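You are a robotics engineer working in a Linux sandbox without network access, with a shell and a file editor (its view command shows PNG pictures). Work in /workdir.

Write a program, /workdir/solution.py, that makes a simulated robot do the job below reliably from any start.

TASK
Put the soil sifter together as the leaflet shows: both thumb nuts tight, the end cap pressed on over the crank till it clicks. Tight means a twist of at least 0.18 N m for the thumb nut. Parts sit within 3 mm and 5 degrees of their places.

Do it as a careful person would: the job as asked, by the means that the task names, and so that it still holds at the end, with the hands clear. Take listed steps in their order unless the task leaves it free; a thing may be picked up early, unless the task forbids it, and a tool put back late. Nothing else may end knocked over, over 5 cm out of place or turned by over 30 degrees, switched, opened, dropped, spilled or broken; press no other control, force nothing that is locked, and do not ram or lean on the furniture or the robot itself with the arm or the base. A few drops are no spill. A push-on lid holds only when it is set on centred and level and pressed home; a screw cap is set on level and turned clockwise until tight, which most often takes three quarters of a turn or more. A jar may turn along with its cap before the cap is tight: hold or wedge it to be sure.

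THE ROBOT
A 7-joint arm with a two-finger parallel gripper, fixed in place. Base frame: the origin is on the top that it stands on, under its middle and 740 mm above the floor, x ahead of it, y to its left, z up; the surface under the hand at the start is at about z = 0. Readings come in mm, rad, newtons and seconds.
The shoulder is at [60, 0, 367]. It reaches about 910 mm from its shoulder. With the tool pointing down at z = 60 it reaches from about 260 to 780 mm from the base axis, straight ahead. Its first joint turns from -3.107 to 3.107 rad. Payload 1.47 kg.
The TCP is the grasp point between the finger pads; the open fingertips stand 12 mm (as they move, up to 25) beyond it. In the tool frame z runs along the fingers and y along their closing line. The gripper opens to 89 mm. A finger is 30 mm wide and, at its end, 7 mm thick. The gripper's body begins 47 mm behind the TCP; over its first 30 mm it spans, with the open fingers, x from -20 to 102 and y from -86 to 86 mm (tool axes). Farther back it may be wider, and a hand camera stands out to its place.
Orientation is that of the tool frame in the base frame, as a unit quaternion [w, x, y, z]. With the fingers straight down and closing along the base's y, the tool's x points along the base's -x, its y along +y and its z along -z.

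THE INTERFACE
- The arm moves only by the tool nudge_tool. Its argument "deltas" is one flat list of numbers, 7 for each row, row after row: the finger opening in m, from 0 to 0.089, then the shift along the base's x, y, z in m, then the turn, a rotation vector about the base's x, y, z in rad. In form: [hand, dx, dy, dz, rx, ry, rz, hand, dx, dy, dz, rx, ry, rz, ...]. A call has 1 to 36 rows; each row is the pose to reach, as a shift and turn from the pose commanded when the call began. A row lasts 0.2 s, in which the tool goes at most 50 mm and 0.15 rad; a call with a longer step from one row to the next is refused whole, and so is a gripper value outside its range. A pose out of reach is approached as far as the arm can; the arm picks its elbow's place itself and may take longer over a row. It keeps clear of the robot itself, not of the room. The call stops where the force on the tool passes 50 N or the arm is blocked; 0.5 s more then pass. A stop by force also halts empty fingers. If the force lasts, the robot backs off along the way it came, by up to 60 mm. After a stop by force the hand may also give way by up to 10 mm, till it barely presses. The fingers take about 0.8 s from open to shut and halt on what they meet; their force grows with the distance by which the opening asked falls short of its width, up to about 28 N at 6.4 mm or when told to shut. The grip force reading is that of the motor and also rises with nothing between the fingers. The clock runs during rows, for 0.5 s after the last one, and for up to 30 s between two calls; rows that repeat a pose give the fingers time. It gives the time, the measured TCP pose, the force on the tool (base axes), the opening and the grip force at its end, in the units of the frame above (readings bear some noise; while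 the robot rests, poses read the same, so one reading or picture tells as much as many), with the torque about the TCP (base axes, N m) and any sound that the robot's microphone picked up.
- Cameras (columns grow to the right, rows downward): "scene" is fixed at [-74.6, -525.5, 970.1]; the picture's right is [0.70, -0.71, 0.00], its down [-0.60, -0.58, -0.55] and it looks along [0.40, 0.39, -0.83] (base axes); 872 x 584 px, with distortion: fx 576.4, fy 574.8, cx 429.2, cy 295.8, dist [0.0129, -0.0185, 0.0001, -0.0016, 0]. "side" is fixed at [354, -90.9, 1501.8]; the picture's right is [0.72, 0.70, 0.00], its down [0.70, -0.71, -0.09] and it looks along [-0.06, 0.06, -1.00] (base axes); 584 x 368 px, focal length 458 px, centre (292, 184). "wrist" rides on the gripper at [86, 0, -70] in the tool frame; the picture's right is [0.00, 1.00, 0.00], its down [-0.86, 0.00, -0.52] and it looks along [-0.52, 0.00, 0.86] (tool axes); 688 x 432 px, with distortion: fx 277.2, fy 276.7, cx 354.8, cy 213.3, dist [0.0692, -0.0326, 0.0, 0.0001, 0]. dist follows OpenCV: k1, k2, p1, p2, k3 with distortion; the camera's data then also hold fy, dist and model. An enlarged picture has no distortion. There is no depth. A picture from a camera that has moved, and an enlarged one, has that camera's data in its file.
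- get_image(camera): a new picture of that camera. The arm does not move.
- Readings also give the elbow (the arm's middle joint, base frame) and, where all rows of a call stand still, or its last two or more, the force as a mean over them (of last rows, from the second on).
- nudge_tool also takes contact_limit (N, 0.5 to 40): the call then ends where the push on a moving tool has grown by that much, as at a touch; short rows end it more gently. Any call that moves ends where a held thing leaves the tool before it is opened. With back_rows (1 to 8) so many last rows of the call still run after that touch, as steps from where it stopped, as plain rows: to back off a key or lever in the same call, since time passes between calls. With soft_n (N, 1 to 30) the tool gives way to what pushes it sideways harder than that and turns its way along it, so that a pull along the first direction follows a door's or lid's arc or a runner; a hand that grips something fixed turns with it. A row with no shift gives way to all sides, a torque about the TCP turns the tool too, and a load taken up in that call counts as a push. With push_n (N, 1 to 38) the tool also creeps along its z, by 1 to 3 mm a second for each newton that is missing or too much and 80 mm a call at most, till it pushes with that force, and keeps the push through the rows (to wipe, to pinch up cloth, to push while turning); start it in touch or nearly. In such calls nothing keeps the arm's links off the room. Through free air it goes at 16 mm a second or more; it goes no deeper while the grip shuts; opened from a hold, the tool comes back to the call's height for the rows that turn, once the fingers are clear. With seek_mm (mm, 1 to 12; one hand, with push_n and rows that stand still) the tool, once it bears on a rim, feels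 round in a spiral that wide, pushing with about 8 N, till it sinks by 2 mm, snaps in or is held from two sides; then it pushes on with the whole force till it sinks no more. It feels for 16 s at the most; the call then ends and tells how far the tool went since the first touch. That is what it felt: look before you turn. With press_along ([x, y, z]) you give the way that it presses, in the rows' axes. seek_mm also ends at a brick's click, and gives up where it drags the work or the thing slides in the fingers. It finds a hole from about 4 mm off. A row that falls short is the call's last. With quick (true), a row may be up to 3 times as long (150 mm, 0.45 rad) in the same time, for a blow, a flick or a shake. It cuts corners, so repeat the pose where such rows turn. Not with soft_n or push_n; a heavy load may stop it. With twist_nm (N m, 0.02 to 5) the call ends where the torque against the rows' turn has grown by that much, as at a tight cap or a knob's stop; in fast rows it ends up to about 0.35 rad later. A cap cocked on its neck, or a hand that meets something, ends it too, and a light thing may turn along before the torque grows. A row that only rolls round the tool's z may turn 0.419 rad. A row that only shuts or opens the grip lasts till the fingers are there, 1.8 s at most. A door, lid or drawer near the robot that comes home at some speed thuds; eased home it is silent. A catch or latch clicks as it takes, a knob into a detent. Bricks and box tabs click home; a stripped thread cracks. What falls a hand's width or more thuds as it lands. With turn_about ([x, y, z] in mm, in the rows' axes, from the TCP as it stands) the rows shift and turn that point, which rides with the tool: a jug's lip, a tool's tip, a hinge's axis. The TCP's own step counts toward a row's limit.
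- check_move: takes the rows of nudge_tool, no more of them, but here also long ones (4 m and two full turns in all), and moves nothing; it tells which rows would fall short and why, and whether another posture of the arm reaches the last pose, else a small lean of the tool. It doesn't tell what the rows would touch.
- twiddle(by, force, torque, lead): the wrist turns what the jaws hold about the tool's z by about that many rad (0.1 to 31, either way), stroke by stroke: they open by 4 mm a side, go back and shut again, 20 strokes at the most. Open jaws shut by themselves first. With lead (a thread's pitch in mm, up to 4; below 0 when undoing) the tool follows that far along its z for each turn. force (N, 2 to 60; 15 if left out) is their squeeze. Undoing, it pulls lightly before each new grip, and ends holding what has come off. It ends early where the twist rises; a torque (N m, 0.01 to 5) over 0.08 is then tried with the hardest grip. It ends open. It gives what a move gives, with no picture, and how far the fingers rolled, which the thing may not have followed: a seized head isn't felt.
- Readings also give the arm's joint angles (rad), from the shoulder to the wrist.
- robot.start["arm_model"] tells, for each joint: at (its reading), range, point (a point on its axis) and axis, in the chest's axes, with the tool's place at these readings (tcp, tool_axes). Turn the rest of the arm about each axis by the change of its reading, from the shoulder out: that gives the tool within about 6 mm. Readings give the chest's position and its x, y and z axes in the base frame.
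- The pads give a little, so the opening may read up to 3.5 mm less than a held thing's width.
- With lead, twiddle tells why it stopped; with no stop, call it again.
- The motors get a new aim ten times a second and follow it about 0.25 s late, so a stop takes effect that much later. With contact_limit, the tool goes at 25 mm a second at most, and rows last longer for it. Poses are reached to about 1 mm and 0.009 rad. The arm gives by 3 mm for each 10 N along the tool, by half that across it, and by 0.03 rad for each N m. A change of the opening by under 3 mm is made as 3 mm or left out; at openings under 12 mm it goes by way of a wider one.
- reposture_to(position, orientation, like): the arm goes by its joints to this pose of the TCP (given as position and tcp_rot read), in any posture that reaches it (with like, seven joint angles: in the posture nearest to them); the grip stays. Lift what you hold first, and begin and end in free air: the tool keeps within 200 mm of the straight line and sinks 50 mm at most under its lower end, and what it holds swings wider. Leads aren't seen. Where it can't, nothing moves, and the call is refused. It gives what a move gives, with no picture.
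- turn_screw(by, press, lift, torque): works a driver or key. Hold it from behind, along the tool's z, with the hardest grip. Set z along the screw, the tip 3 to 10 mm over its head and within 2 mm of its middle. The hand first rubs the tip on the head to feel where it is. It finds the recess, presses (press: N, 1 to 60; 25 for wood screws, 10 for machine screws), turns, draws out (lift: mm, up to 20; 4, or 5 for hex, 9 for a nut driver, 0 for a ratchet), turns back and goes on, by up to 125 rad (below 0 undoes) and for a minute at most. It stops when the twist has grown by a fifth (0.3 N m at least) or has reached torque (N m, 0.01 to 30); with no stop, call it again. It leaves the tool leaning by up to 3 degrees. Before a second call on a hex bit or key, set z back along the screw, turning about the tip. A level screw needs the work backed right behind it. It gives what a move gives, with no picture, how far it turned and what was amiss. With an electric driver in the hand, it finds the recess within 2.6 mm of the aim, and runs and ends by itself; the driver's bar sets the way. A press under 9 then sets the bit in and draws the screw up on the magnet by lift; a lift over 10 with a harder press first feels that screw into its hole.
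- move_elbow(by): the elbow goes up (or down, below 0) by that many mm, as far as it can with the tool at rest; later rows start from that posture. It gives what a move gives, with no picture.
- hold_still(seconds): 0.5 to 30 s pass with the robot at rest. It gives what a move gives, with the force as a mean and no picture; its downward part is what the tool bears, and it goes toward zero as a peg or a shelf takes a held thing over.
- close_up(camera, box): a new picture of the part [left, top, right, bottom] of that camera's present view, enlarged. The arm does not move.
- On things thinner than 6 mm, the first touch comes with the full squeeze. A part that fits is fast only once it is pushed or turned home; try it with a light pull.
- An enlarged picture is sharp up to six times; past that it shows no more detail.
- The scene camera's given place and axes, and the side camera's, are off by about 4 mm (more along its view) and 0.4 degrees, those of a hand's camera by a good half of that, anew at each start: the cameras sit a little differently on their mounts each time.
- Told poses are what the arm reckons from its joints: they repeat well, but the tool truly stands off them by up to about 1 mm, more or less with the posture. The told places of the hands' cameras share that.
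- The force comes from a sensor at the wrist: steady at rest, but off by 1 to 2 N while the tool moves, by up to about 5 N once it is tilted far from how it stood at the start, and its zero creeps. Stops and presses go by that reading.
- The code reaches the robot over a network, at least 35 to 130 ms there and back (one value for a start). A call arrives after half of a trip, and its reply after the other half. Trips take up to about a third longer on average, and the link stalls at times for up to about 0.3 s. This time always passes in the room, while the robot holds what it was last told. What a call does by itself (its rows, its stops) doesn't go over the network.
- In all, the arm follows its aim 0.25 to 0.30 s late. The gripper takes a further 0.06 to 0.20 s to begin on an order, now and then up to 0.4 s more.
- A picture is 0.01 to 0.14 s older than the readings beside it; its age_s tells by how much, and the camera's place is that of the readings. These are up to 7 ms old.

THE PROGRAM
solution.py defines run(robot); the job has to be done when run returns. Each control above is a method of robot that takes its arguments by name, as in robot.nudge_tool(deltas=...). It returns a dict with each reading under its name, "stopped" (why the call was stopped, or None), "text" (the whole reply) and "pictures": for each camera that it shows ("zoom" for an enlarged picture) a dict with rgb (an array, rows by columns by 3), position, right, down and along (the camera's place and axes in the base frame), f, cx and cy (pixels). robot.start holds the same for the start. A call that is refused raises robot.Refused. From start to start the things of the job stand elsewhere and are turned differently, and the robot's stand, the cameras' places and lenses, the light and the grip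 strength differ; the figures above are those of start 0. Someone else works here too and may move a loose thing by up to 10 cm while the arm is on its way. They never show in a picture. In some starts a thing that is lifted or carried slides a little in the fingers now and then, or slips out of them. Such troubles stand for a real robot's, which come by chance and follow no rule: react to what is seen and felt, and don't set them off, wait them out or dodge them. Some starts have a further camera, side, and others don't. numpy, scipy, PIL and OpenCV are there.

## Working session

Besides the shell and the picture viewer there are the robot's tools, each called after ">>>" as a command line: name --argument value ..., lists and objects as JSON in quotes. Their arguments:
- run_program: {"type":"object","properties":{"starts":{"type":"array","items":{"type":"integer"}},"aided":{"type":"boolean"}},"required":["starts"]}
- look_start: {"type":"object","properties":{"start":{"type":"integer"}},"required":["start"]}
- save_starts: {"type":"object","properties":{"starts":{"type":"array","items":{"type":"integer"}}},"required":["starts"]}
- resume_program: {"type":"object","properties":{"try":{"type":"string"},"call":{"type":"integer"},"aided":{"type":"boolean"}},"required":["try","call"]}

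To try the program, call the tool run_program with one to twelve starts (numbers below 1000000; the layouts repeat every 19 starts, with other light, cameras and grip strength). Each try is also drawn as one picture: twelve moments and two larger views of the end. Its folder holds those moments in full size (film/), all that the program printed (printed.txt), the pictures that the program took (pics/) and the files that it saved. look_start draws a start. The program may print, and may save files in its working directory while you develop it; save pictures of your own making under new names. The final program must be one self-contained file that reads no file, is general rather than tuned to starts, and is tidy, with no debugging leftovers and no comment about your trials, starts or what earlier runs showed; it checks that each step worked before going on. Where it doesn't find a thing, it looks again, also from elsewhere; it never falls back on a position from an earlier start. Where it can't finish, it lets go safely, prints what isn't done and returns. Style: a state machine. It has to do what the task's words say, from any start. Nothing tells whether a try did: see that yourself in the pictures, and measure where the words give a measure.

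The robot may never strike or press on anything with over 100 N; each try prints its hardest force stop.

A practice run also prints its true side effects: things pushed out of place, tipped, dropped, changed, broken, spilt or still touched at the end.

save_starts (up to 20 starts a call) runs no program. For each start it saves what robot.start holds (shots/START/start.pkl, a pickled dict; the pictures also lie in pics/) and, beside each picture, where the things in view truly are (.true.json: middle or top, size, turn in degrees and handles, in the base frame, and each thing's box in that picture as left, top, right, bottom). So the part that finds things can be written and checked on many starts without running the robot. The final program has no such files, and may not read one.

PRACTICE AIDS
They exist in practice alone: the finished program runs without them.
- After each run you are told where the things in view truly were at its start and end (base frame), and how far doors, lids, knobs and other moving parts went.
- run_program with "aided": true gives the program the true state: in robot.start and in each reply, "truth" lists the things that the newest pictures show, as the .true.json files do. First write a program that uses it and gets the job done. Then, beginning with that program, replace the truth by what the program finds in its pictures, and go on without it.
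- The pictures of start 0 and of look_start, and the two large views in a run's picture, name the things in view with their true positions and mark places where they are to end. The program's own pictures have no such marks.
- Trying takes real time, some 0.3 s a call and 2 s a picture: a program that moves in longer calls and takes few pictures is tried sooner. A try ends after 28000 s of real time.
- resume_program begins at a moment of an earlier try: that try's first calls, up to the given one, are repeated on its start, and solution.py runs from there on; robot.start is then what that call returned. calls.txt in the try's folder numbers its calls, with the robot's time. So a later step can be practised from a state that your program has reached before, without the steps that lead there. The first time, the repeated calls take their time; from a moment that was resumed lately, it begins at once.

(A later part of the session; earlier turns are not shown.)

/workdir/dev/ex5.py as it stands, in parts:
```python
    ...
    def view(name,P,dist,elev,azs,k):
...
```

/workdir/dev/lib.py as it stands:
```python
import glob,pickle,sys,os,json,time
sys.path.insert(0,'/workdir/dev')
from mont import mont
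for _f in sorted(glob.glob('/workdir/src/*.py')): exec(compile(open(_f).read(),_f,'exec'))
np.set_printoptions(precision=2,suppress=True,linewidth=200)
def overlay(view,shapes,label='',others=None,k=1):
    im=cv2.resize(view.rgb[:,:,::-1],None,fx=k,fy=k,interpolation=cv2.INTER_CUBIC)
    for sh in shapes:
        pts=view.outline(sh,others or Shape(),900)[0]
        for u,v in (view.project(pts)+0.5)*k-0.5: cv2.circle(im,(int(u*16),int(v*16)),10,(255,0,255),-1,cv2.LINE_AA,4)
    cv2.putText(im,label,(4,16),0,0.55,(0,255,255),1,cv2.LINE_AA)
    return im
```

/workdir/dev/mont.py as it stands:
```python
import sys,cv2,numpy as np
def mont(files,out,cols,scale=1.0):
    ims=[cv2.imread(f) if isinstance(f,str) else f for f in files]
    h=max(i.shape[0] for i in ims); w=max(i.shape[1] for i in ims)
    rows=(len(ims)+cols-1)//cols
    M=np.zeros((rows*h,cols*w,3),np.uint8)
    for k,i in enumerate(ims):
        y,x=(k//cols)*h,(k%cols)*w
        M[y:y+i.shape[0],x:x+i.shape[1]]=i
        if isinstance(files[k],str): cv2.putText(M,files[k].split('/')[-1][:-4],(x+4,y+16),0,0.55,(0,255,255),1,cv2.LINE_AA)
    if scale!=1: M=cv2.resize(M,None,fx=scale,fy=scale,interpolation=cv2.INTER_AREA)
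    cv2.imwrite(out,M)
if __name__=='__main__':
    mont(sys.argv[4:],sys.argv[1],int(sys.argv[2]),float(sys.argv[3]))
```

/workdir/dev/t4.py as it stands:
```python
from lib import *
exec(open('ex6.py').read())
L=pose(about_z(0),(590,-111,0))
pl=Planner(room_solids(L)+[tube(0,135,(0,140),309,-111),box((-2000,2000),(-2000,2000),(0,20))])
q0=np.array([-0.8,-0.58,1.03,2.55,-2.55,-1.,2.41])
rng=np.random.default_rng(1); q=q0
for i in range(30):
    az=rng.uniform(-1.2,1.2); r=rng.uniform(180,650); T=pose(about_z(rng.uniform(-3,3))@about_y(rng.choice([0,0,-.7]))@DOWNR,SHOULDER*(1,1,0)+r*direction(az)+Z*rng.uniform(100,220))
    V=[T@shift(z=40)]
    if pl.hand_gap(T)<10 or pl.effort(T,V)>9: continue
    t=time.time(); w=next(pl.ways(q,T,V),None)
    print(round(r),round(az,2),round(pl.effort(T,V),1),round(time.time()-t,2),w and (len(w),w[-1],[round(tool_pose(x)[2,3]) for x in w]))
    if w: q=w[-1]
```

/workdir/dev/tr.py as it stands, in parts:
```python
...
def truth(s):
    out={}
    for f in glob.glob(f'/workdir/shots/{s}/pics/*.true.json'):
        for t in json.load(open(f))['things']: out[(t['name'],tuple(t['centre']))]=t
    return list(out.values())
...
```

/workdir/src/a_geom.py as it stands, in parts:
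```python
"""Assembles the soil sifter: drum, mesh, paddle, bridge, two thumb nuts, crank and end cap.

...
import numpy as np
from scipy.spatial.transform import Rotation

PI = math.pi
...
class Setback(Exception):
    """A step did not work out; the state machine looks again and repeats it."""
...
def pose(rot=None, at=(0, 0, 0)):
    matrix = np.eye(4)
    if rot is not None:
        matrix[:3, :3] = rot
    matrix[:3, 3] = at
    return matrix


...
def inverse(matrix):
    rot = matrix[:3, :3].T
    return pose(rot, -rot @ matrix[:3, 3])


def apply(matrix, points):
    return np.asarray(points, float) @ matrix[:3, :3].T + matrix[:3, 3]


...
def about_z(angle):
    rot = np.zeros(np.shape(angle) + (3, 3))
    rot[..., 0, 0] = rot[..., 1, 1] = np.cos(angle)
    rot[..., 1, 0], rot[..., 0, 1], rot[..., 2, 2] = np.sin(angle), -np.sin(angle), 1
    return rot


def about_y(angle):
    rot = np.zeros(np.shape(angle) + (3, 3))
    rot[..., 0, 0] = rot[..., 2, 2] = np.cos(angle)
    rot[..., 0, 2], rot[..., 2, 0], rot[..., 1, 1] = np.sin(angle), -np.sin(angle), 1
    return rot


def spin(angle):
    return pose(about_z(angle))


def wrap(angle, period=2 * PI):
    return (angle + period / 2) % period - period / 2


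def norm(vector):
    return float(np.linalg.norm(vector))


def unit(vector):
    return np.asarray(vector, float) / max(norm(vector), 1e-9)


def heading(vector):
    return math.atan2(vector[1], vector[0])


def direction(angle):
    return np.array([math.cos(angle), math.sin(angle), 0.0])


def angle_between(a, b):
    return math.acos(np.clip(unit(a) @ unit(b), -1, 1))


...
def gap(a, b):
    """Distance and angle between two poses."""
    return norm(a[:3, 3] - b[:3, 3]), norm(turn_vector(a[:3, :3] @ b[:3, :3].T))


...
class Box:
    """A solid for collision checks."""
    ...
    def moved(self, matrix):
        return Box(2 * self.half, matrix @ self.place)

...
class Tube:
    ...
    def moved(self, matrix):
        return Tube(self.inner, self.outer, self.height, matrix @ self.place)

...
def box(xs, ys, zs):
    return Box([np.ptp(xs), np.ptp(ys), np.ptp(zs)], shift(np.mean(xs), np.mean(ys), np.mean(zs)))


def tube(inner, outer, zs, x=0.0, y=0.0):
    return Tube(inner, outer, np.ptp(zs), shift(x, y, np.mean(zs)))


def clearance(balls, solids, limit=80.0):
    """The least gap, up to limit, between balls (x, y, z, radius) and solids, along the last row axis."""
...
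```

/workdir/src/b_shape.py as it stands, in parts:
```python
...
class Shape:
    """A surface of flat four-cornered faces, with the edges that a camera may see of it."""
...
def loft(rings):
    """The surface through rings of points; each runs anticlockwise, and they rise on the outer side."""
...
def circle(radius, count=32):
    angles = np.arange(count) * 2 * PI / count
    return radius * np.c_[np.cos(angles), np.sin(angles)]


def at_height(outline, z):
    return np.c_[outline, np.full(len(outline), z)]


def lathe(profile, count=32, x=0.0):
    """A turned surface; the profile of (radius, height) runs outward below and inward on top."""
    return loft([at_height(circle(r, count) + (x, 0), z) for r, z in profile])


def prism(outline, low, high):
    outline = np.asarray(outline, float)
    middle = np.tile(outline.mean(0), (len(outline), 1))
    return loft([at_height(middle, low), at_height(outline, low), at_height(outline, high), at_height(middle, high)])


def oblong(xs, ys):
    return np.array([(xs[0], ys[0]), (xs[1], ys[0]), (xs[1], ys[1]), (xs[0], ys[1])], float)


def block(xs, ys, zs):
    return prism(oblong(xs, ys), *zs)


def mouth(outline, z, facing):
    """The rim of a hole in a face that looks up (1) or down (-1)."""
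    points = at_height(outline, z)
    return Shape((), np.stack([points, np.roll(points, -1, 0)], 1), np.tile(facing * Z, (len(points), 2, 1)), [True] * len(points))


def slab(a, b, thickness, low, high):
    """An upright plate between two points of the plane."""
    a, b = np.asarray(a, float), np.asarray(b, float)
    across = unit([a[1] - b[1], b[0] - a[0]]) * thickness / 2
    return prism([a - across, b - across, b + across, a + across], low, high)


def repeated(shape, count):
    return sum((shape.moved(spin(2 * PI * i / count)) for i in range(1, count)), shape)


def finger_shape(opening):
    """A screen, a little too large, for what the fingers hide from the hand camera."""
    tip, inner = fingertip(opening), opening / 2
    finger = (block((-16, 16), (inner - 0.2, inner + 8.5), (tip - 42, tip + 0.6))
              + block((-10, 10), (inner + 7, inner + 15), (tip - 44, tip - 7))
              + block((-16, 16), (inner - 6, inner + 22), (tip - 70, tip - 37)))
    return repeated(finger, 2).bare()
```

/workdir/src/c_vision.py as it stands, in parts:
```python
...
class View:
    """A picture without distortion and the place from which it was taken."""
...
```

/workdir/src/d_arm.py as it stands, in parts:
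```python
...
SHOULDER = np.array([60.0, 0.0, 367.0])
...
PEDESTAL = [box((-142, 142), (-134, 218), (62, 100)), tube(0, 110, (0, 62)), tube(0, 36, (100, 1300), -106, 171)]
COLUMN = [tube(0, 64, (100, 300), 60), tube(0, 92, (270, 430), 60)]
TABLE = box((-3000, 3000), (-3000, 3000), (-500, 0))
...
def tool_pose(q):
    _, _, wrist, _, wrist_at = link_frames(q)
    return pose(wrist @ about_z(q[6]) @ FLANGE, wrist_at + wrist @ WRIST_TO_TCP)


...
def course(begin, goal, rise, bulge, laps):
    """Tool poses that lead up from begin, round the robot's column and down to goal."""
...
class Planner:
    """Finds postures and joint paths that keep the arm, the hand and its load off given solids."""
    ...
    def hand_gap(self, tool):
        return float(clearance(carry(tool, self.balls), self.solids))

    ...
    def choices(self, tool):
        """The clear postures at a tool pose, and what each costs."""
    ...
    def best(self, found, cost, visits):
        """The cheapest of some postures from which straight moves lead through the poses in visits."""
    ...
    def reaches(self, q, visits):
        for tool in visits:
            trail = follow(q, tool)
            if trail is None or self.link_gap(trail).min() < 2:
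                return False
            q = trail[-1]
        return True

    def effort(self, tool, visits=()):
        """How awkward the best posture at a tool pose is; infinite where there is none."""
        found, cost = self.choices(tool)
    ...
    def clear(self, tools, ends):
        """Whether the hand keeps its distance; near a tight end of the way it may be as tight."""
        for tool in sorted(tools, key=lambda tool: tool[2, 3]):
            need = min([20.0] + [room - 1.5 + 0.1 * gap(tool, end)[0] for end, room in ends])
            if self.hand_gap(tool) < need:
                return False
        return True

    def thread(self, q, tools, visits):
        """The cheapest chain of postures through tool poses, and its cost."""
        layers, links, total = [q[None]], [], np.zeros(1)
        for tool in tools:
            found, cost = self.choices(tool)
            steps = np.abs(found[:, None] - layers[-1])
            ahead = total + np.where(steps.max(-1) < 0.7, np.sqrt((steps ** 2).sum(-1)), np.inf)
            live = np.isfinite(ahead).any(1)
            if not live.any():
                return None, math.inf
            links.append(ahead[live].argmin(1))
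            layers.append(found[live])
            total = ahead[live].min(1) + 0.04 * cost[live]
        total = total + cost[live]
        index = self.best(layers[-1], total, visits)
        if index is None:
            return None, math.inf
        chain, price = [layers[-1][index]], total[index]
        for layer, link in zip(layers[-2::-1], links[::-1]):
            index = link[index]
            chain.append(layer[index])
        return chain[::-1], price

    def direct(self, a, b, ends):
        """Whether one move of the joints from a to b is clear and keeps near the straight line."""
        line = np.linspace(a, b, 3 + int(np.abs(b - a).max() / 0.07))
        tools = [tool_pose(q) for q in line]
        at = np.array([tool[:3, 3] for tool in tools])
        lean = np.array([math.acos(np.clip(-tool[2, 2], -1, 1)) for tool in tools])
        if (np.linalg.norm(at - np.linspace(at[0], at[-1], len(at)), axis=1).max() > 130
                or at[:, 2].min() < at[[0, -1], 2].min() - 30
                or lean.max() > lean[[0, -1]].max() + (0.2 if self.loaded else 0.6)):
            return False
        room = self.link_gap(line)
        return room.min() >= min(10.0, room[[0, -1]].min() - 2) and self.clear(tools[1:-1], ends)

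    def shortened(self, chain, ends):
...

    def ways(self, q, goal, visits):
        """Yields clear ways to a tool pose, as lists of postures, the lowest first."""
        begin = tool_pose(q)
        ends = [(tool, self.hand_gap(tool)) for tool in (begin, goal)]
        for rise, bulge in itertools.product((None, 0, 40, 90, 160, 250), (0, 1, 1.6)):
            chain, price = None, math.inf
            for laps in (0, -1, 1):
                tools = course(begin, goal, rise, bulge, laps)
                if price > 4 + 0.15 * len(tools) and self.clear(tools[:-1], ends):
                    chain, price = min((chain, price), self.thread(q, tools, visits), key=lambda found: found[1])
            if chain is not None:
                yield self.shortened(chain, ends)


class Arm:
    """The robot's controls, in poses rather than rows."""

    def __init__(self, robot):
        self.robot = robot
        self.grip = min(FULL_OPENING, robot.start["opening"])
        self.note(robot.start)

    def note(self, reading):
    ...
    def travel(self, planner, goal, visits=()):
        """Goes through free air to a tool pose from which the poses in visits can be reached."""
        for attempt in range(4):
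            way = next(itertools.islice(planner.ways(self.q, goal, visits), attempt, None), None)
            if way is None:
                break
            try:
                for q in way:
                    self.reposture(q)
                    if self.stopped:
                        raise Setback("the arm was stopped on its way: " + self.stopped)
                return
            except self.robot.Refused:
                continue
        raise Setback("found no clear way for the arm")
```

```bash
cd /workdir && python3 - <<'E'
s=open('src/d_arm.py').read()
a=s.index("    def thread(self"); b=s.index("    def direct(self")
s=s[:a]+'''    def thread(self, q, tools, visits, ends):
        """The cheapest chain of postures through tool poses, and its cost; the wrist may flip over on the way."""
        layers, links, total = [q[None]], [], np.zeros(1)
        for tool in tools:
            found, cost = self.choices(tool)
            steps = np.abs(found[:, None] - layers[-1])
            flip = (found[:, 5, None] * layers[-1][:, 5] < 0) & (steps[..., :4].max(-1) < 0.9) & (self.hand_gap(tool) > 45)
            toll = np.where(steps.max(-1) < 0.7, 0, np.where(flip, 1 + 2 * steps[..., 5], np.inf))
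            ahead = total + toll + np.sqrt((steps ** 2).sum(-1))
            live = np.isfinite(ahead).any(1)
            if not live.any():
                return None, math.inf
            links.append(ahead[live].argmin(1))
            layers.append(found[live])
            total = ahead[live].min(1) + 0.04 * cost[live]
        weight = 1.5 if self.loaded else 5.0
        total = total + weight * (cost[live] - cost.min())
        index = self.best(layers[-1], total, visits)
        if index is None:
            return None, math.inf
        chain, price = [layers[-1][index]], total[index]
        for layer, link in zip(layers[-2::-1], links[::-1]):
            index = link[index]
            pieces = np.linspace(chain[-1], layer[index], 2 + int(np.abs(layer[index] - chain[-1]).max() / 0.7))
            if len(pieces) > 2 and not all(self.direct(a, b, ends) for a, b in zip(pieces, pieces[1:])):
                return None, math.inf
            chain += list(pieces[1:])
        return chain[::-1], price

'''+s[b:]
a=s.index("    def ways(self"); b=s.index("class Arm:")
s=s[:a]+'''    def ways(self, q, goal, visits):
        """Yields clear ways to a tool pose, as lists of postures, the easiest first."""
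        begin = tool_pose(q)
        ends = [(tool, self.hand_gap(tool)) for tool in (begin, goal)]
        found = []
        for toll, (rise, bulge) in enumerate(itertools.product((None, 0, 40, 90, 160, 250), (0, 1, 1.6))):
            for laps in (0, -1, 1):
                tools = course(begin, goal, rise, bulge, laps)
                if all(price > 0.25 * (len(tools) + toll) + 2 for price, _ in found) and self.clear(tools[:-1], ends):
                    chain, price = self.thread(q, tools, visits, ends)
                    if chain is not None:
                        found.append((price + 0.25 * toll, chain))
            found.sort(key=lambda way: way[0])
            while found and (found[0][0] < 7 + toll or toll == 17):
                yield self.shortened(found.pop(0)[1], ends)


'''+s[b:]
open('src/d_arm.py','w').write(s)
E
cd dev && sed -i 's/range(30)/range(70)/' t4.py && python3 t4.py
```

```text
534 -1.13 1.7 4.58 (3, array([-1.61,  0.45,  0.27,  1.97,  0.76,  0.92, -2.13]), [234, 248, 195])
632 1.15 2.7 1.15 None
428 -1.1 0.2 0.05 (1, array([-1.2 ,  0.12,  0.1 ,  2.39, -0.02,  0.64, -0.85]), [177])
459 0.85 0.3 0.19 (2, array([ 0.86,  0.15, -0.01,  2.26,  0.  ,  0.74,  2.28]), [192, 201])
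420 0.02 0.1 0.31 (1, array([ 0.4 ,  0.04, -0.37,  2.4 ,  0.03,  0.7 , -1.51]), [198])
550 0.44 1.5 0.3 (2, array([ 0.58,  0.42, -0.16,  1.88,  0.08,  0.84,  2.23]), [197, 196])
218 -0.74 2.8 0.74 (5, array([ 0.66,  1.32, -1.69,  2.4 ,  0.83,  1.97,  2.34]), [199, 203, 204, 204, 205])
309 -0.07 3.3 0.06 (1, array([ 1.26,  1.07, -1.41,  2.13,  0.65,  1.64,  2.28]), [177])
379 0.95 0.5 0.25 (4, array([ 1.69, -0.19, -0.75,  2.78, -2.01,  0.4 ,  2.28]), [181, 181, 181, 181])
569 1.01 1.8 0.19 (2, array([ 1.01,  0.5 , -0.  ,  1.81,  0.  ,  0.83, -1.31]), [179, 179])
257 0.78 1.5 0.1 (1, array([-0.18, -0.2 ,  1.44,  2.81, -0.64,  0.77,  2.54]), [138])
264 0.46 1.3 0.07 (1, array([ 0.91, -0.26, -0.55,  2.97, -0.34,  0.42,  1.31]), [131])
487 0.54 1.1 0.07 (1, array([ 1.01,  0.25, -0.3 ,  2.34, -1.2 ,  0.6 ,  2.18]), [176])
341 0.74 1.7 0.28 (1, array([-0.79,  0.33,  1.56,  2.87, -2.17,  0.72,  2.49]), [124])
294 1.19 0.4 0.11 (2, array([ 0.27, -0.21,  1.03,  2.86,  0.45,  0.43,  2.34]), [128, 131])
352 0.54 0.1 0.08 (1, array([ 0.05, -0.01,  0.49,  2.68,  0.01,  0.47,  0.85]), [144])
461 0.62 2.1 0.45 (1, array([-0.11,  0.56,  0.53,  1.96,  0.36,  1.1 , -2.34]), [160])
634 -0.84 3.0 0.61 (5, array([-1.54,  0.94,  0.98,  1.88,  1.24, -0.44, -1.87]), [200, 200, 200, 200, 135])
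575 -0.64 1.6 0.09 (3, array([-0.67,  0.46,  0.03,  1.74, -0.01,  0.93,  0.03]), [154, 186, 217])
275 1.06 0.5 0.21 (2, array([ 1.14, -0.44, -0.1 ,  2.9 , -0.07,  0.69, -1.82]), [200, 191])
482 -0.34 0.9 0.16 (3, array([-0.21,  0.3 , -0.13,  2.19,  0.06,  0.66,  0.33]), [166, 162, 160])
412 -1.16 0.4 0.14 (2, array([-1.12,  0.18, -0.03,  2.46,  0.01,  0.5 ,  2.28]), [160, 134])
388 0.6 0.6 0.25 (3, array([ 0.85,  0.23, -0.23,  2.55,  0.15,  0.37,  2.23]), [174, 174, 102])
390 -1.14 0.0 0.26 (2, array([-0.44,  0.08, -0.68,  2.53,  0.09,  0.55, -0.44]), [197, 157])
285 -0.89 0.1 0.06 (1, array([-0.68, -0.42, -0.24,  2.86, -0.15,  0.7 , -1.15]), [195])
548 -0.51 1.3 0.08 (1, array([-0.56,  0.38,  0.06,  1.88, -0.03,  0.88,  1.  ]), [216])
268 -1.12 1.1 0.54 (2, array([-1.16, -0.15,  0.05,  2.96,  0.02,  0.33, -2.18]), [216, 119])
253 1.08 1.7 0.56 (3, array([ 0.11, -0.38,  1.22,  2.96,  0.87,  0.48,  0.44]), [209, 209, 117])
310 0.52 0.7 0.09 (1, array([-0.85, -0.21,  1.49,  2.8 ,  0.54,  0.41,  2.34]), [121])
432 -0.74 0.0 0.58 (1, array([-0.94,  0.04,  0.2 ,  2.34, -0.01,  0.76, -0.44]), [215])
554 1.09 1.4 0.42 (2, array([ 1.18,  0.41, -0.1 ,  1.85,  0.05,  0.89,  0.03]), [213, 213])
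302 0.24 1.7 0.25 (2, array([ 1.74,  0.44, -1.07,  2.63, -0.36,  0.67,  2.39]), [147, 112])
329 0.92 0.3 3.59 (2, array([ 0.33,  0.08,  0.56,  2.75, -0.14,  0.32, -2.39]), [152, 107])
616 -1.0 2.6 0.52 (4, array([-1.52,  1.05,  0.48,  1.26,  0.25,  1.18, -2.08]), [204, 204, 204, 114])
399 -0.93 0.9 0.57 (6, array([ 0.11,  0.26, -0.74,  2.38, -0.67,  0.88,  2.34]), [118, 125, 142, 146, 149, 174])
559 -1.12 2.7 0.9 (2, array([-1.86,  0.61,  0.87,  1.8 , -0.54,  0.99, -2.49]), [203, 210])
483 1.11 1.1 0.51 (2, array([ 1.23,  0.35, -0.12,  2.19,  0.07,  0.61, -1.62]), [210, 142])
211 0.61 3.0 0.81 (4, array([-0.7 ,  1.4 ,  1.61,  2.46, -1.  ,  2.03, -2.44]), [155, 161, 163, 166])
415 0.14 0.1 0.58 (5, array([-0.25,  0.1 ,  0.39,  2.44, -0.07,  0.61,  0.64]), [167, 167, 167, 169, 169])
395 1.12 0.1 0.07 (1, array([ 0.76,  0.11,  0.35,  2.52, -0.08,  0.52, -0.85]), [146])
```

```bash
cd /workdir && cat > src/e_parts.py <<'E'


# ---------------------------------------------------------------- the sifter's parts

STUD = 94.3
BLADE = np.array([(15.7, 0.0), (33.3, 3.1), (50.8, 12.4), (63.2, 26.4)])
AROUND = np.arange(24) * PI / 12


class Site:
    """Where the pads may take a part: its width, the heights of the faces, and the closing headings."""

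    def __init__(self, width, heights, headings=AROUND, x=0.0):
        self.width, self.heights, self.headings, self.x = width, heights, np.asarray(headings), x


class Kind:
    """A part as the leaflet shows it, with its origin at the bottom of its axis.

    spot is the middle of what shows its colour, folds its symmetry, and rests the directions that may
    point up when it lies about. The first site is the one to hold it by when it is put in.
    """

    def __init__(self, name, colour, shape, solids, folds, spot, rests=(Z,), sites=(), seat=0.0):
        self.name, self.colour, self.shape, self.solids, self.folds = name, colour, shape, solids, folds
        self.spot, self.rests, self.sites, self.seat = np.array(spot, float), [unit(up) for up in rests], sites, seat
        points = np.concatenate([shape.edges[:, 0] + share * (shape.edges[:, 1] - shape.edges[:, 0])
                                 for share in np.linspace(0, 1, 12)])
        self.corners = points[ConvexHull(points).vertices]
        self.middle = (points.min(0) + points.max(0)) / 2
        self.radius = float(np.linalg.norm(self.corners - self.middle, axis=1).max())
        cells = np.unique(np.round(points / max(5.0, self.radius / 6)), axis=0, return_index=True)[1]
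        self.balls = np.c_[points[cells], np.zeros(len(cells))]


def stand_kind():
    post = (block((STUD - 8.2, STUD + 8.2), (-11.6, 11.6), (8.4, 118))
            + lathe([(4, 118), (4, 135), (3, 136), (0, 136)], 20, STUD))
    shape = (block((-110, 110), (-80, 80), (0, 8.4)) + repeated(post, 2)
             + lathe([(79, 8.4), (79, 68), (75.4, 68), (75.4, 8.4), (70, 8.4)], 64))
    solids = [box((-110, 110), (-80, 80), (0, 8.4)), tube(75, 79, (0, 68))]
    for x in (-STUD, STUD):
        solids += [box((x - 8.5, x + 8.5), (-12, 12), (0, 118)), tube(0, 4, (118, 136), x)]
    return Kind("stand", "green", shape, solids, 2, (0, 0, 35))


def drum_kind():
    shape = (lathe([(67.2, 13), (67.2, 0), (72, 0), (72, 6), (79, 6), (79, 10), (75.5, 10), (75.5, 52), (72.3, 52),
                    (72.3, 13), (67.2, 13), (67.2, 12)], 64)
             + repeated(block((-3.75, 3.75), (11, 68), (7.4, 12.6)), 3)
             + lathe([(0, 7.3), (12.1, 7.3), (12.1, 13), (6, 13), (6, 44.2), (4.7, 45.5), (0, 45.5)]))
    solids = [tube(72, 75.5, (0, 52)), tube(0, 79, (6, 13)), tube(0, 6, (13, 45.5))]
    return Kind("drum", "steel", shape, solids, 3, (0, 0, 52), sites=[Site(12, (17, 44))], seat=58)


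def mesh_kind():
    shape = (lathe([(64.9, 0), (71, 0), (71, 4.5), (64.9, 4.5), (64.9, 0)], 64)
             + lathe([(12.1, 2), (12.1, 20), (6.3, 20), (6.3, 5)]))
    solids = [tube(0, 71, (0, 4)), tube(0, 12, (0, 20))]
    return Kind("mesh", "blue", shape, solids, 0, (0, 0, 4), sites=[Site(24, (7, 20))], seat=71)


def paddle_kind():
    blade = sum((slab(a, b, 3, 0, 17.7) for a, b in zip(BLADE, BLADE[1:])), Shape())
    shape = (repeated(blade, 2) + block((-4.55, 4.55), (-4.55, 4.55), (59, 76))
             + lathe([(6.55, 21), (6.55, 14.4), (8, 12.9), (12.5, 12.9), (12.5, 37), (6.55, 37), (6.55, 57.8), (5.3, 59), (0, 59)])
             + lathe([(3.5, 76), (3.5, 85.2), (2.7, 86), (0, 86)], 20))
    solids = [tube(0, 12.5, (13, 37)), tube(0, 6.5, (37, 59)), box((-4.5, 4.5), (-4.5, 4.5), (59, 86))]
    for (a, b), side in itertools.product(zip(np.vstack([(10, 0), BLADE]), BLADE), (0, PI)):
        solids.append(Box((norm(b - a), 3, 17.7), spin(side) @ pose(about_z(heading(b - a)), (*(a + b) / 2, 8.85))))
    sites = [Site(9, (60.5, 76), AROUND[::6]), Site(13, (39, 58), AROUND + 0.13), Site(25, (20, 37), AROUND + 0.13)]
    return Kind("paddle", "red", shape, solids, 2, (0, 0, 15), (Z, direction(1.967)), sites, seat=78)


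def bridge_kind():
    bend = circle(6, 16)
    corners = [bend[np.arange(4 * i, 4 * i + 5) % 16] + np.multiply(signs, (104, 8))
               for i, signs in enumerate([(1, 1), (-1, 1), (-1, -1), (1, -1)])]
    shape = prism(np.vstack(corners), 0, 10)
    for x, radius in ((0, 6.95), (STUD, 4.4), (-STUD, 4.4)):
        shape = shape + mouth(circle(radius) + (x, 0), 10, 1)
    return Kind("bridge", "green", shape, [box((-110, 110), (-14, 14), (0, 10))], 2, (0, 0, 7),
                sites=[Site(28, (-2, 10), (PI / 2, -PI / 2))], seat=118)


def crank_kind():
    hole = oblong((-4.95, 4.95), (-4.95, 4.95))
    shape = (block((-10.9, 10.9), (-10.9, 10.9), (0, 17)) + mouth(hole, 17, 1) + mouth(hole, 0, -1)
             + block((10.9, 66), (-6.3, 6.3), (7.7, 15.4))
             + lathe([(0, 15.3), (7.7, 15.3), (10.5, 19.1), (10.5, 43.9), (7, 48), (0, 48)], 32, 57.3))
    solids = [box((-11, 11), (-11, 11), (0, 17)), box((11, 66), (-6.3, 6.3), (7.7, 15.4)), tube(0, 10.5, (15, 48), 57.3)]
    sites = [Site(22, (2.5, 17), (PI / 2, -PI / 2)), Site(21, (20, 44), x=57.3)]
    return Kind("crank", "brown", shape, solids, 1, (57.3, 0, 32), ((-0.14, 0, 1), Y, -Y, (0.55, 0, -1)), sites, seat=137)


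def nut_kind():
    angles = np.radians([30 * rib + offset for rib in range(12) for offset in (-10, -5, 5, 10)])
    rays = np.c_[np.cos(angles), np.sin(angles)]
    ribs = rays * np.tile([13.6, 14.6, 14.6, 13.6], 12)[:, None]
    shape = loft([at_height(outline, z) for outline, z in [
        (4.3 * rays, 3), (4.3 * rays, 0.6), (4.8 * rays, 0), (8 * rays, 0), (8 * rays, 4), (ribs, 4), (ribs, 16),
        (4.15 * rays, 16), (4.15 * rays, 13)]])
    solids = [tube(0, 14.5, (4, 16)), tube(0, 8, (0, 4))]
    rests = (Z, (0.5, 0, 1), (1, 0, 0.9), X, (0.5, 0, -1), -Z)
    return Kind("thumb nut", "black", shape, solids, 12, (0, 0, 10), rests, [Site(29, (3, 16))], seat=128)


def cap_kind():
    shape = lathe([(3.9, 8), (3.9, 0.9), (5, 0), (10, 0), (10, 13), (7, 16), (0, 16)])
    rests = (Z, (0.6, 0, 1), X, (0.6, 0, -1), -Z)
    return Kind("end cap", "yellow", shape, [tube(0, 10, (0, 16))], 0, (0, 0, 8), rests, [Site(20, (3, 13))], seat=155)


STAND, DRUM, MESH, PADDLE = stand_kind(), drum_kind(), mesh_kind(), paddle_kind()
BRIDGE, NUT, CRANK, CAP = bridge_kind(), nut_kind(), crank_kind(), cap_kind()
E
sed -i 's/^from scipy.spatial.transform import Rotation/from scipy.spatial import ConvexHull\nfrom scipy.spatial.transform import Rotation/' src/a_geom.py
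cat > src/f_eye.py <<'E'


# ---------------------------------------------------------------- the hand camera

DOWN = np.diag([1.0, -1.0, -1.0])
GLANCES = ((-0.7, 0.0), (-0.45, 0.0), (-0.7, -0.35), (0.0, 0.4), (0.55, 0.8), (0.75, 1.0))


class Eye:
    """Aims the hand camera and takes enlarged pictures with it."""

    def __init__(self, robot, arm):
        self.robot, self.arm = robot, arm
        self.lens = robot.start["pictures"]["wrist"]
        self.on_tool = inverse(arm.tool) @ View(self.lens).told
        self.mount = np.eye(4)

    def shoot(self, point=None, radius=0.0):
        """A picture of a ball of the room, or of the whole view."""
        size = np.array(self.lens["rgb"].shape[1::-1], float)
        middle, half = size / 2, size / 2
        if point is not None:
            local = apply(inverse(self.arm.tool @ self.on_tool), point)
            flat, (k1, k2) = local[:2] / local[2], self.lens["dist"][:2]
            half = size / 2 * np.clip(2 * radius * self.lens["f"] * (1 + flat @ flat) / local[2] / size[1], 1 / 6, 1)
            pixel = self.lens["f"] * flat * (1 + k1 * (flat @ flat) + k2 * (flat @ flat) ** 2) + (self.lens["cx"], self.lens["cy"])
            middle = np.clip(pixel, half, size - half)
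        reply = self.robot.close_up(camera="wrist", box=np.r_[middle - half, middle + half].tolist())
        return View(reply["pictures"]["zoom"], self.mount, finger_shape(self.arm.opening).moved(self.arm.tool))

    def station(self, point, distance, side, slant, pitch):
        """The tool pose whose camera, on the given side of the hand, sees a point at a slant from the vertical."""
        rot = about_z(side) @ about_y(-pitch) @ DOWN
        sight = math.sin(slant) * direction(side) - math.cos(slant) * Z
        return pose(rot, point - distance * sight - rot @ self.on_tool[:3, 3])

    def vantages(self, planner, point, distance, earlier, screens):
        """Yields tool poses with a free sight of a point, from other directions than the earlier views."""
        outward, ranked = heading(point - SHOULDER), []
        for side, (slant, pitch), stretch in itertools.product(outward + AROUND[::2] + 0.2, GLANCES, (1, 1.35)):
            tool = self.station(point, distance * stretch, side, slant, pitch)
            camera = (tool @ self.on_tool)[:3, 3]
            apart = min([angle_between(camera - point, view.camera[:3, 3] - point) for view in earlier], default=PI)
            way, twist = gap(tool, self.arm.tool)
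            cost = way / 400 + twist / 2 + abs(pitch) + 3 * (stretch - 1) + 8 * max(0.0, 0.85 - apart)
            ranked.append((cost + max(0.0, abs(wrap(side - outward)) - 1.8), tool, camera))
        found = []
        for cost, tool, camera in sorted(ranked, key=lambda entry: entry[0]):
            while found and found[0][0] < cost + 0.6:
                yield found.pop(0)[1]
            if planner.hand_gap(tool) > 22:
                sight = np.c_[np.linspace(point, camera, 24)[2:], np.zeros(22)]
                effort = planner.effort(tool) + max(0.0, 12 - float(clearance(sight, screens + PEDESTAL + COLUMN))) / 3
                if effort < math.inf:
                    found = sorted(found + [(cost + effort, tool)], key=lambda entry: entry[0])
        yield from (tool for _, tool in found)

    def visit(self, planner, point, radius, earlier=(), screens=()):
        """Goes to look at a ball of the room from a new direction."""
        for tool in itertools.islice(self.vantages(planner, point, 165 + radius, earlier, list(screens)), 4):
            if self.arm.travel(planner, tool):
                return self.shoot(point, radius)
        raise Setback("found no place to look from")
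E
python3 - <<'E'
s=open('/workdir/src/d_arm.py').read()
s=s.replace('''"""Goes through free air to a tool pose from which the poses in visits can be reached."""''','''"""Goes through free air to a tool pose from which those in visits are in reach; false if there is no way."""''')
s=s.replace('''                return
            except self.robot.Refused:
                continue
        raise Setback("found no clear way for the arm")''','''                return True
            except self.robot.Refused:
                continue
        return False''')
open('/workdir/src/d_arm.py','w').write(s)
E
cat > dev/col1.py <<'E'

NAMES={'sifter stand':STAND,'sifter drum':DRUM,'blue mesh':MESH,'red paddle':PADDLE,'green bridge':BRIDGE,'crank':CRANK,'thumb nut':NUT,'yellow end cap':CAP}
def room_solids(L):
    front=L@pose(about_y(0.52),(-96,0,0))
    return [TABLE,box((0,120),(-212,212),(-20,308)).moved(front),box((110,400),(-3000,3000),(0,2000)).moved(L),box((-2000,400),(-900,-630),(0,2000)).moved(L),tube(0,130,(0,600),12,555).moved(L)]
class Spy:
    def __init__(self,robot):
        self.r=robot; self.start=robot.start; self.Refused=robot.Refused; self.truth={}; self.last=None; self.upd(robot.start)
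    def upd(self,r):
        for t in r.get('truth',[]): self.truth[(t['name'],tuple(t['centre']))]=t
    def __getattr__(self,k):
        def f(**a):
            try: r=getattr(self.r,k)(**a)
            except self.Refused as e: print('REFUSED',k,e,a if k!='nudge_tool' else ''); raise
            self.upd(r); self.last=r
            if k=='reposture_to' and np.abs(np.array(r['joint angles'])-a['like']).max()>0.1: print('OTHER POSTURE',r['joint angles'],np.round(a['like'],2))
            return r
        return f
def run(robot):
    import pickle
    robot=Spy(robot); arm=Arm(robot); eye=Eye(robot,arm); log=[]
    pl=Planner([box((-2000,2000),(-2000,2000),(-10,300))])
    az0=heading(arm.tool[:3,3]-SHOULDER)
    for az in (-0.8,-1.6,0,0.8,1.6):
        T=eye.station(SHOULDER*(1,1,0)+400*direction(az),540,az,0.1,0.55)
        print(az,arm.travel(pl,T)); eye.shoot(); log.append(('survey',None,arm.tool.copy(),robot.last['pictures']['zoom'],robot.last['truth']))
    tr=list(robot.truth.values()); lf=[t for t in tr if t['name']=='sifter leaflet'][0]
    L=pose(about_z(math.radians(lf['yaw']+90)),(*lf['centre'][:2],0))
    parts=[t for t in tr if t['name'] in NAMES]
    sol=[tube(0,NAMES[t['name']].radius*0.9,(0,t['centre'][2]*2),*t['centre'][:2]) for t in parts]
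    pl=Planner(room_solids(L)+sol+[box((-2000,2000),(-2000,2000),(-10,40))])
    order=sorted(range(len(parts)),key=lambda i:(parts[i]['name']!='sifter stand',-heading(np.array(parts[i]['centre'])-SHOULDER)))
    for i in order:
        t=parts[i]; k=NAMES[t['name']]; views=[]
        for n in range(3 if k is STAND else 2):
            try: v=eye.visit(pl,np.array(t['centre'])+(5,-5,0),k.radius+(20 if k is not CRANK else 35),views,room_solids(L)[1:]+sol[:i]+sol[i+1:])
            except Setback as e: print(t['name'],e); break
            views.append(v); log.append((t['name'],t,arm.tool.copy(),robot.last['pictures']['zoom'],robot.last['truth']))
    pickle.dump((log,tr),open('log.pkl','wb'))
E
cat src/*.py dev/col1.py > solution.py; python3 -c "
import time;t=time.time();exec(open('solution.py').read());print(time.time()-t,[(k.name,len(k.balls),len(k.corners),round(k.radius)) for k in NAMES.values()])"
```

```text
0.6116526126861572 [('stand', 141, 74, 152), ('drum', 338, 256, 81), ('mesh', 95, 160, 72), ('paddle', 56, 74, 81), ('bridge', 74, 40, 110), ('crank', 98, 80, 47), ('thumb nut', 108, 96, 17), ('end cap', 81, 96, 13)]
```

>>> run_program --starts '[19,22]' --aided true

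```text
start 19: the program ran to its end; ended at 67 s after 57 calls; force stops 0; side effects: none; picture: runs/012_start19/film.png
truly, at the start (base frame, mm): sifter stand middle [327.0, 6.0, 68.0], turned 15.0 degrees; sifter drum middle [223.0, 224.0, 35.0], turned -85.0 degrees; blue mesh middle [416.0, 367.0, 19.0], turned 81.0 degrees; red paddle middle [406.0, -353.0, 21.0], turned -69.0 degrees; green bridge middle [171.0, -312.0, 26.0], turned -93.0 degrees; crank middle [330.0, -292.0, 30.0], turned -37.0 degrees; thumb nut middle [334.0, -403.0, 17.0], turned 123.0 degrees; thumb nut middle [283.0, -485.0, 14.0], turned 2.0 degrees; yellow end cap middle [285.0, -349.0, 17.0], turned 48.0 degrees; right sifter parts board middle [291.0, -319.0, 19.0], turned -93.0 degrees
truly, at the end (base frame, mm): sifter stand middle [327.0, 6.0, 68.0], turned 15.0 degrees; sifter drum middle [223.0, 224.0, 35.0], turned -85.0 degrees; blue mesh middle [416.0, 367.0, 19.0], turned 81.0 degrees; red paddle middle [406.0, -353.0, 21.0], turned -69.0 degrees; green bridge middle [171.0, -312.0, 26.0], turned -93.0 degrees; crank middle [330.0, -292.0, 30.0], turned -37.0 degrees; thumb nut middle [334.0, -403.0, 17.0], turned 123.0 degrees; thumb nut middle [283.0, -485.0, 14.0], turned 2.0 degrees; yellow end cap middle [285.0, -349.0, 17.0], turned 48.0 degrees; right sifter parts board middle [291.0, -319.0, 19.0], turned -93.0 degrees
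-0.8 True
-1.6 True
0 True
0.8 True
1.6 True
OTHER POSTURE [-0.206, 0.045, -0.583, 2.578, -0.625, 0.182, 0.934] [-0.38  0.04 -0.42  2.58 -0.65  0.18  0.95]

start 22: the program crashed; ended at 17 s after 16 calls; force stops 0; side effects: none; picture: runs/012_start22/film.png
truly, at the start (base frame, mm): sifter stand middle [432.0, 39.0, 68.0], turned -142.0 degrees; sifter drum middle [230.0, 121.0, 35.0], turned -45.0 degrees; blue mesh middle [305.0, 345.0, 19.0], turned -85.0 degrees; red paddle middle [663.0, -123.0, 52.0], turned -106.0 degrees; green bridge middle [583.0, -301.0, 26.0], turned -45.0 degrees; crank middle [847.0, -243.0, 30.0], turned -151.0 degrees; thumb nut middle [763.0, -71.0, 12.0], turned -7.0 degrees; thumb nut middle [677.0, -277.0, 17.0], turned 0.0 degrees; yellow end cap middle [707.0, -205.0, 17.0], turned -138.0 degrees; right sifter parts board middle [668.0, -216.0, 19.0], turned -45.0 degrees
truly, at the end (base frame, mm): sifter stand middle [432.0, 39.0, 68.0], turned -142.0 degrees; sifter drum middle [230.0, 121.0, 35.0], turned -45.0 degrees; blue mesh middle [305.0, 345.0, 19.0], turned -85.0 degrees; red paddle middle [663.0, -123.0, 52.0], turned -106.0 degrees; green bridge middle [583.0, -301.0, 26.0], turned -45.0 degrees; crank middle [847.0, -243.0, 30.0], turned -151.0 degrees; thumb nut middle [763.0, -71.0, 12.0], turned -7.0 degrees; thumb nut middle [677.0, -277.0, 17.0], turned 0.0 degrees; yellow end cap middle [707.0, -205.0, 17.0], turned -138.0 degrees; yellow cloth middle [70.0, 492.0, 25.0], its own corners [[73.0, 585.0, 1.0], [94.0, 487.0, 1.0], [106.0, 341.0, 1.0], [-23.0, 530.0, 4.0]], 25% lying open
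-0.8 True
-1.6 True
0 True
0.8 True
1.6 True
Traceback (most recent call last):
  File "solution.py", line 1005, in run
    tr=list(robot.truth.values()); lf=[t for t in tr if t['name']=='sifter leaflet'][0]
                                      ~~~~~~~~~~~~~~~~~~~~~~~~~~~~~~~~~~~~~~~~~~~~~~^^^
IndexError: list index out of range
```

```bash
cd /workdir; for s in 19 22; do cat runs/012_start$s/printed.txt | cut -c1-250; done; python3 dev/mont.py /tmp/a.png 6 0.4 runs/012_start22/pics/*zoom.png
```

```text
-0.8 True
-1.6 True
0 True
0.8 True
1.6 True
OTHER POSTURE [-0.206, 0.045, -0.583, 2.578, -0.625, 0.182, 0.934] [-0.38  0.04 -0.42  2.58 -0.65  0.18  0.95]
-0.8 True
-1.6 True
0 True
0.8 True
1.6 True
Traceback (most recent call last):
  File "solution.py", line 1005, in run
    tr=list(robot.truth.values()); lf=[t for t in tr if t['name']=='sifter leaflet'][0]
                                      ~~~~~~~~~~~~~~~~~~~~~~~~~~~~~~~~~~~~~~~~~~~~~~^^^
IndexError: list index out of range
```

View /tmp/a.png

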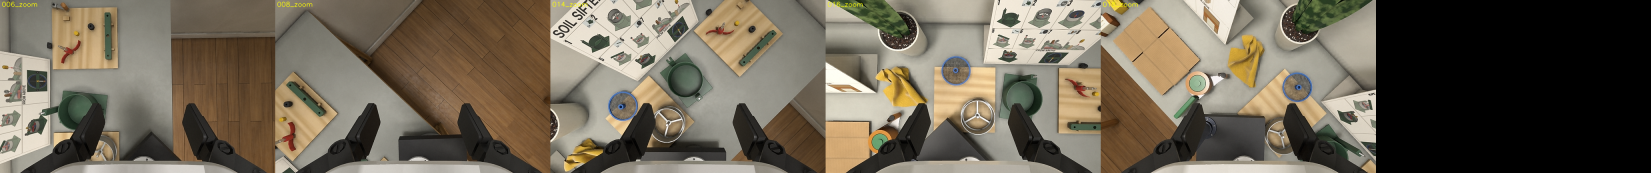

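```bash
cd /workdir && python3 - <<'E'
s=open('dev/col1.py').read()
a=s.index("    tr=list(robot.truth"); b=s.index("    parts=[t")
s=s[:a]+'''    tr=list(robot.truth.values()); b=[t for t in tr if 'board' in t['name']][0]
    R=about_z(PI/4*round((b['yaw']+90)/45)); y0=(R.T@b['centre'])[1]+(305 if 'right' in b['name'] else -310)
    L=pose(R,R@(590,y0,0))
'''+s[b:]
open('dev/col1.py','w').write(s)
E
cat src/*.py dev/col1.py > solution.py
```

```text
(no output)
```

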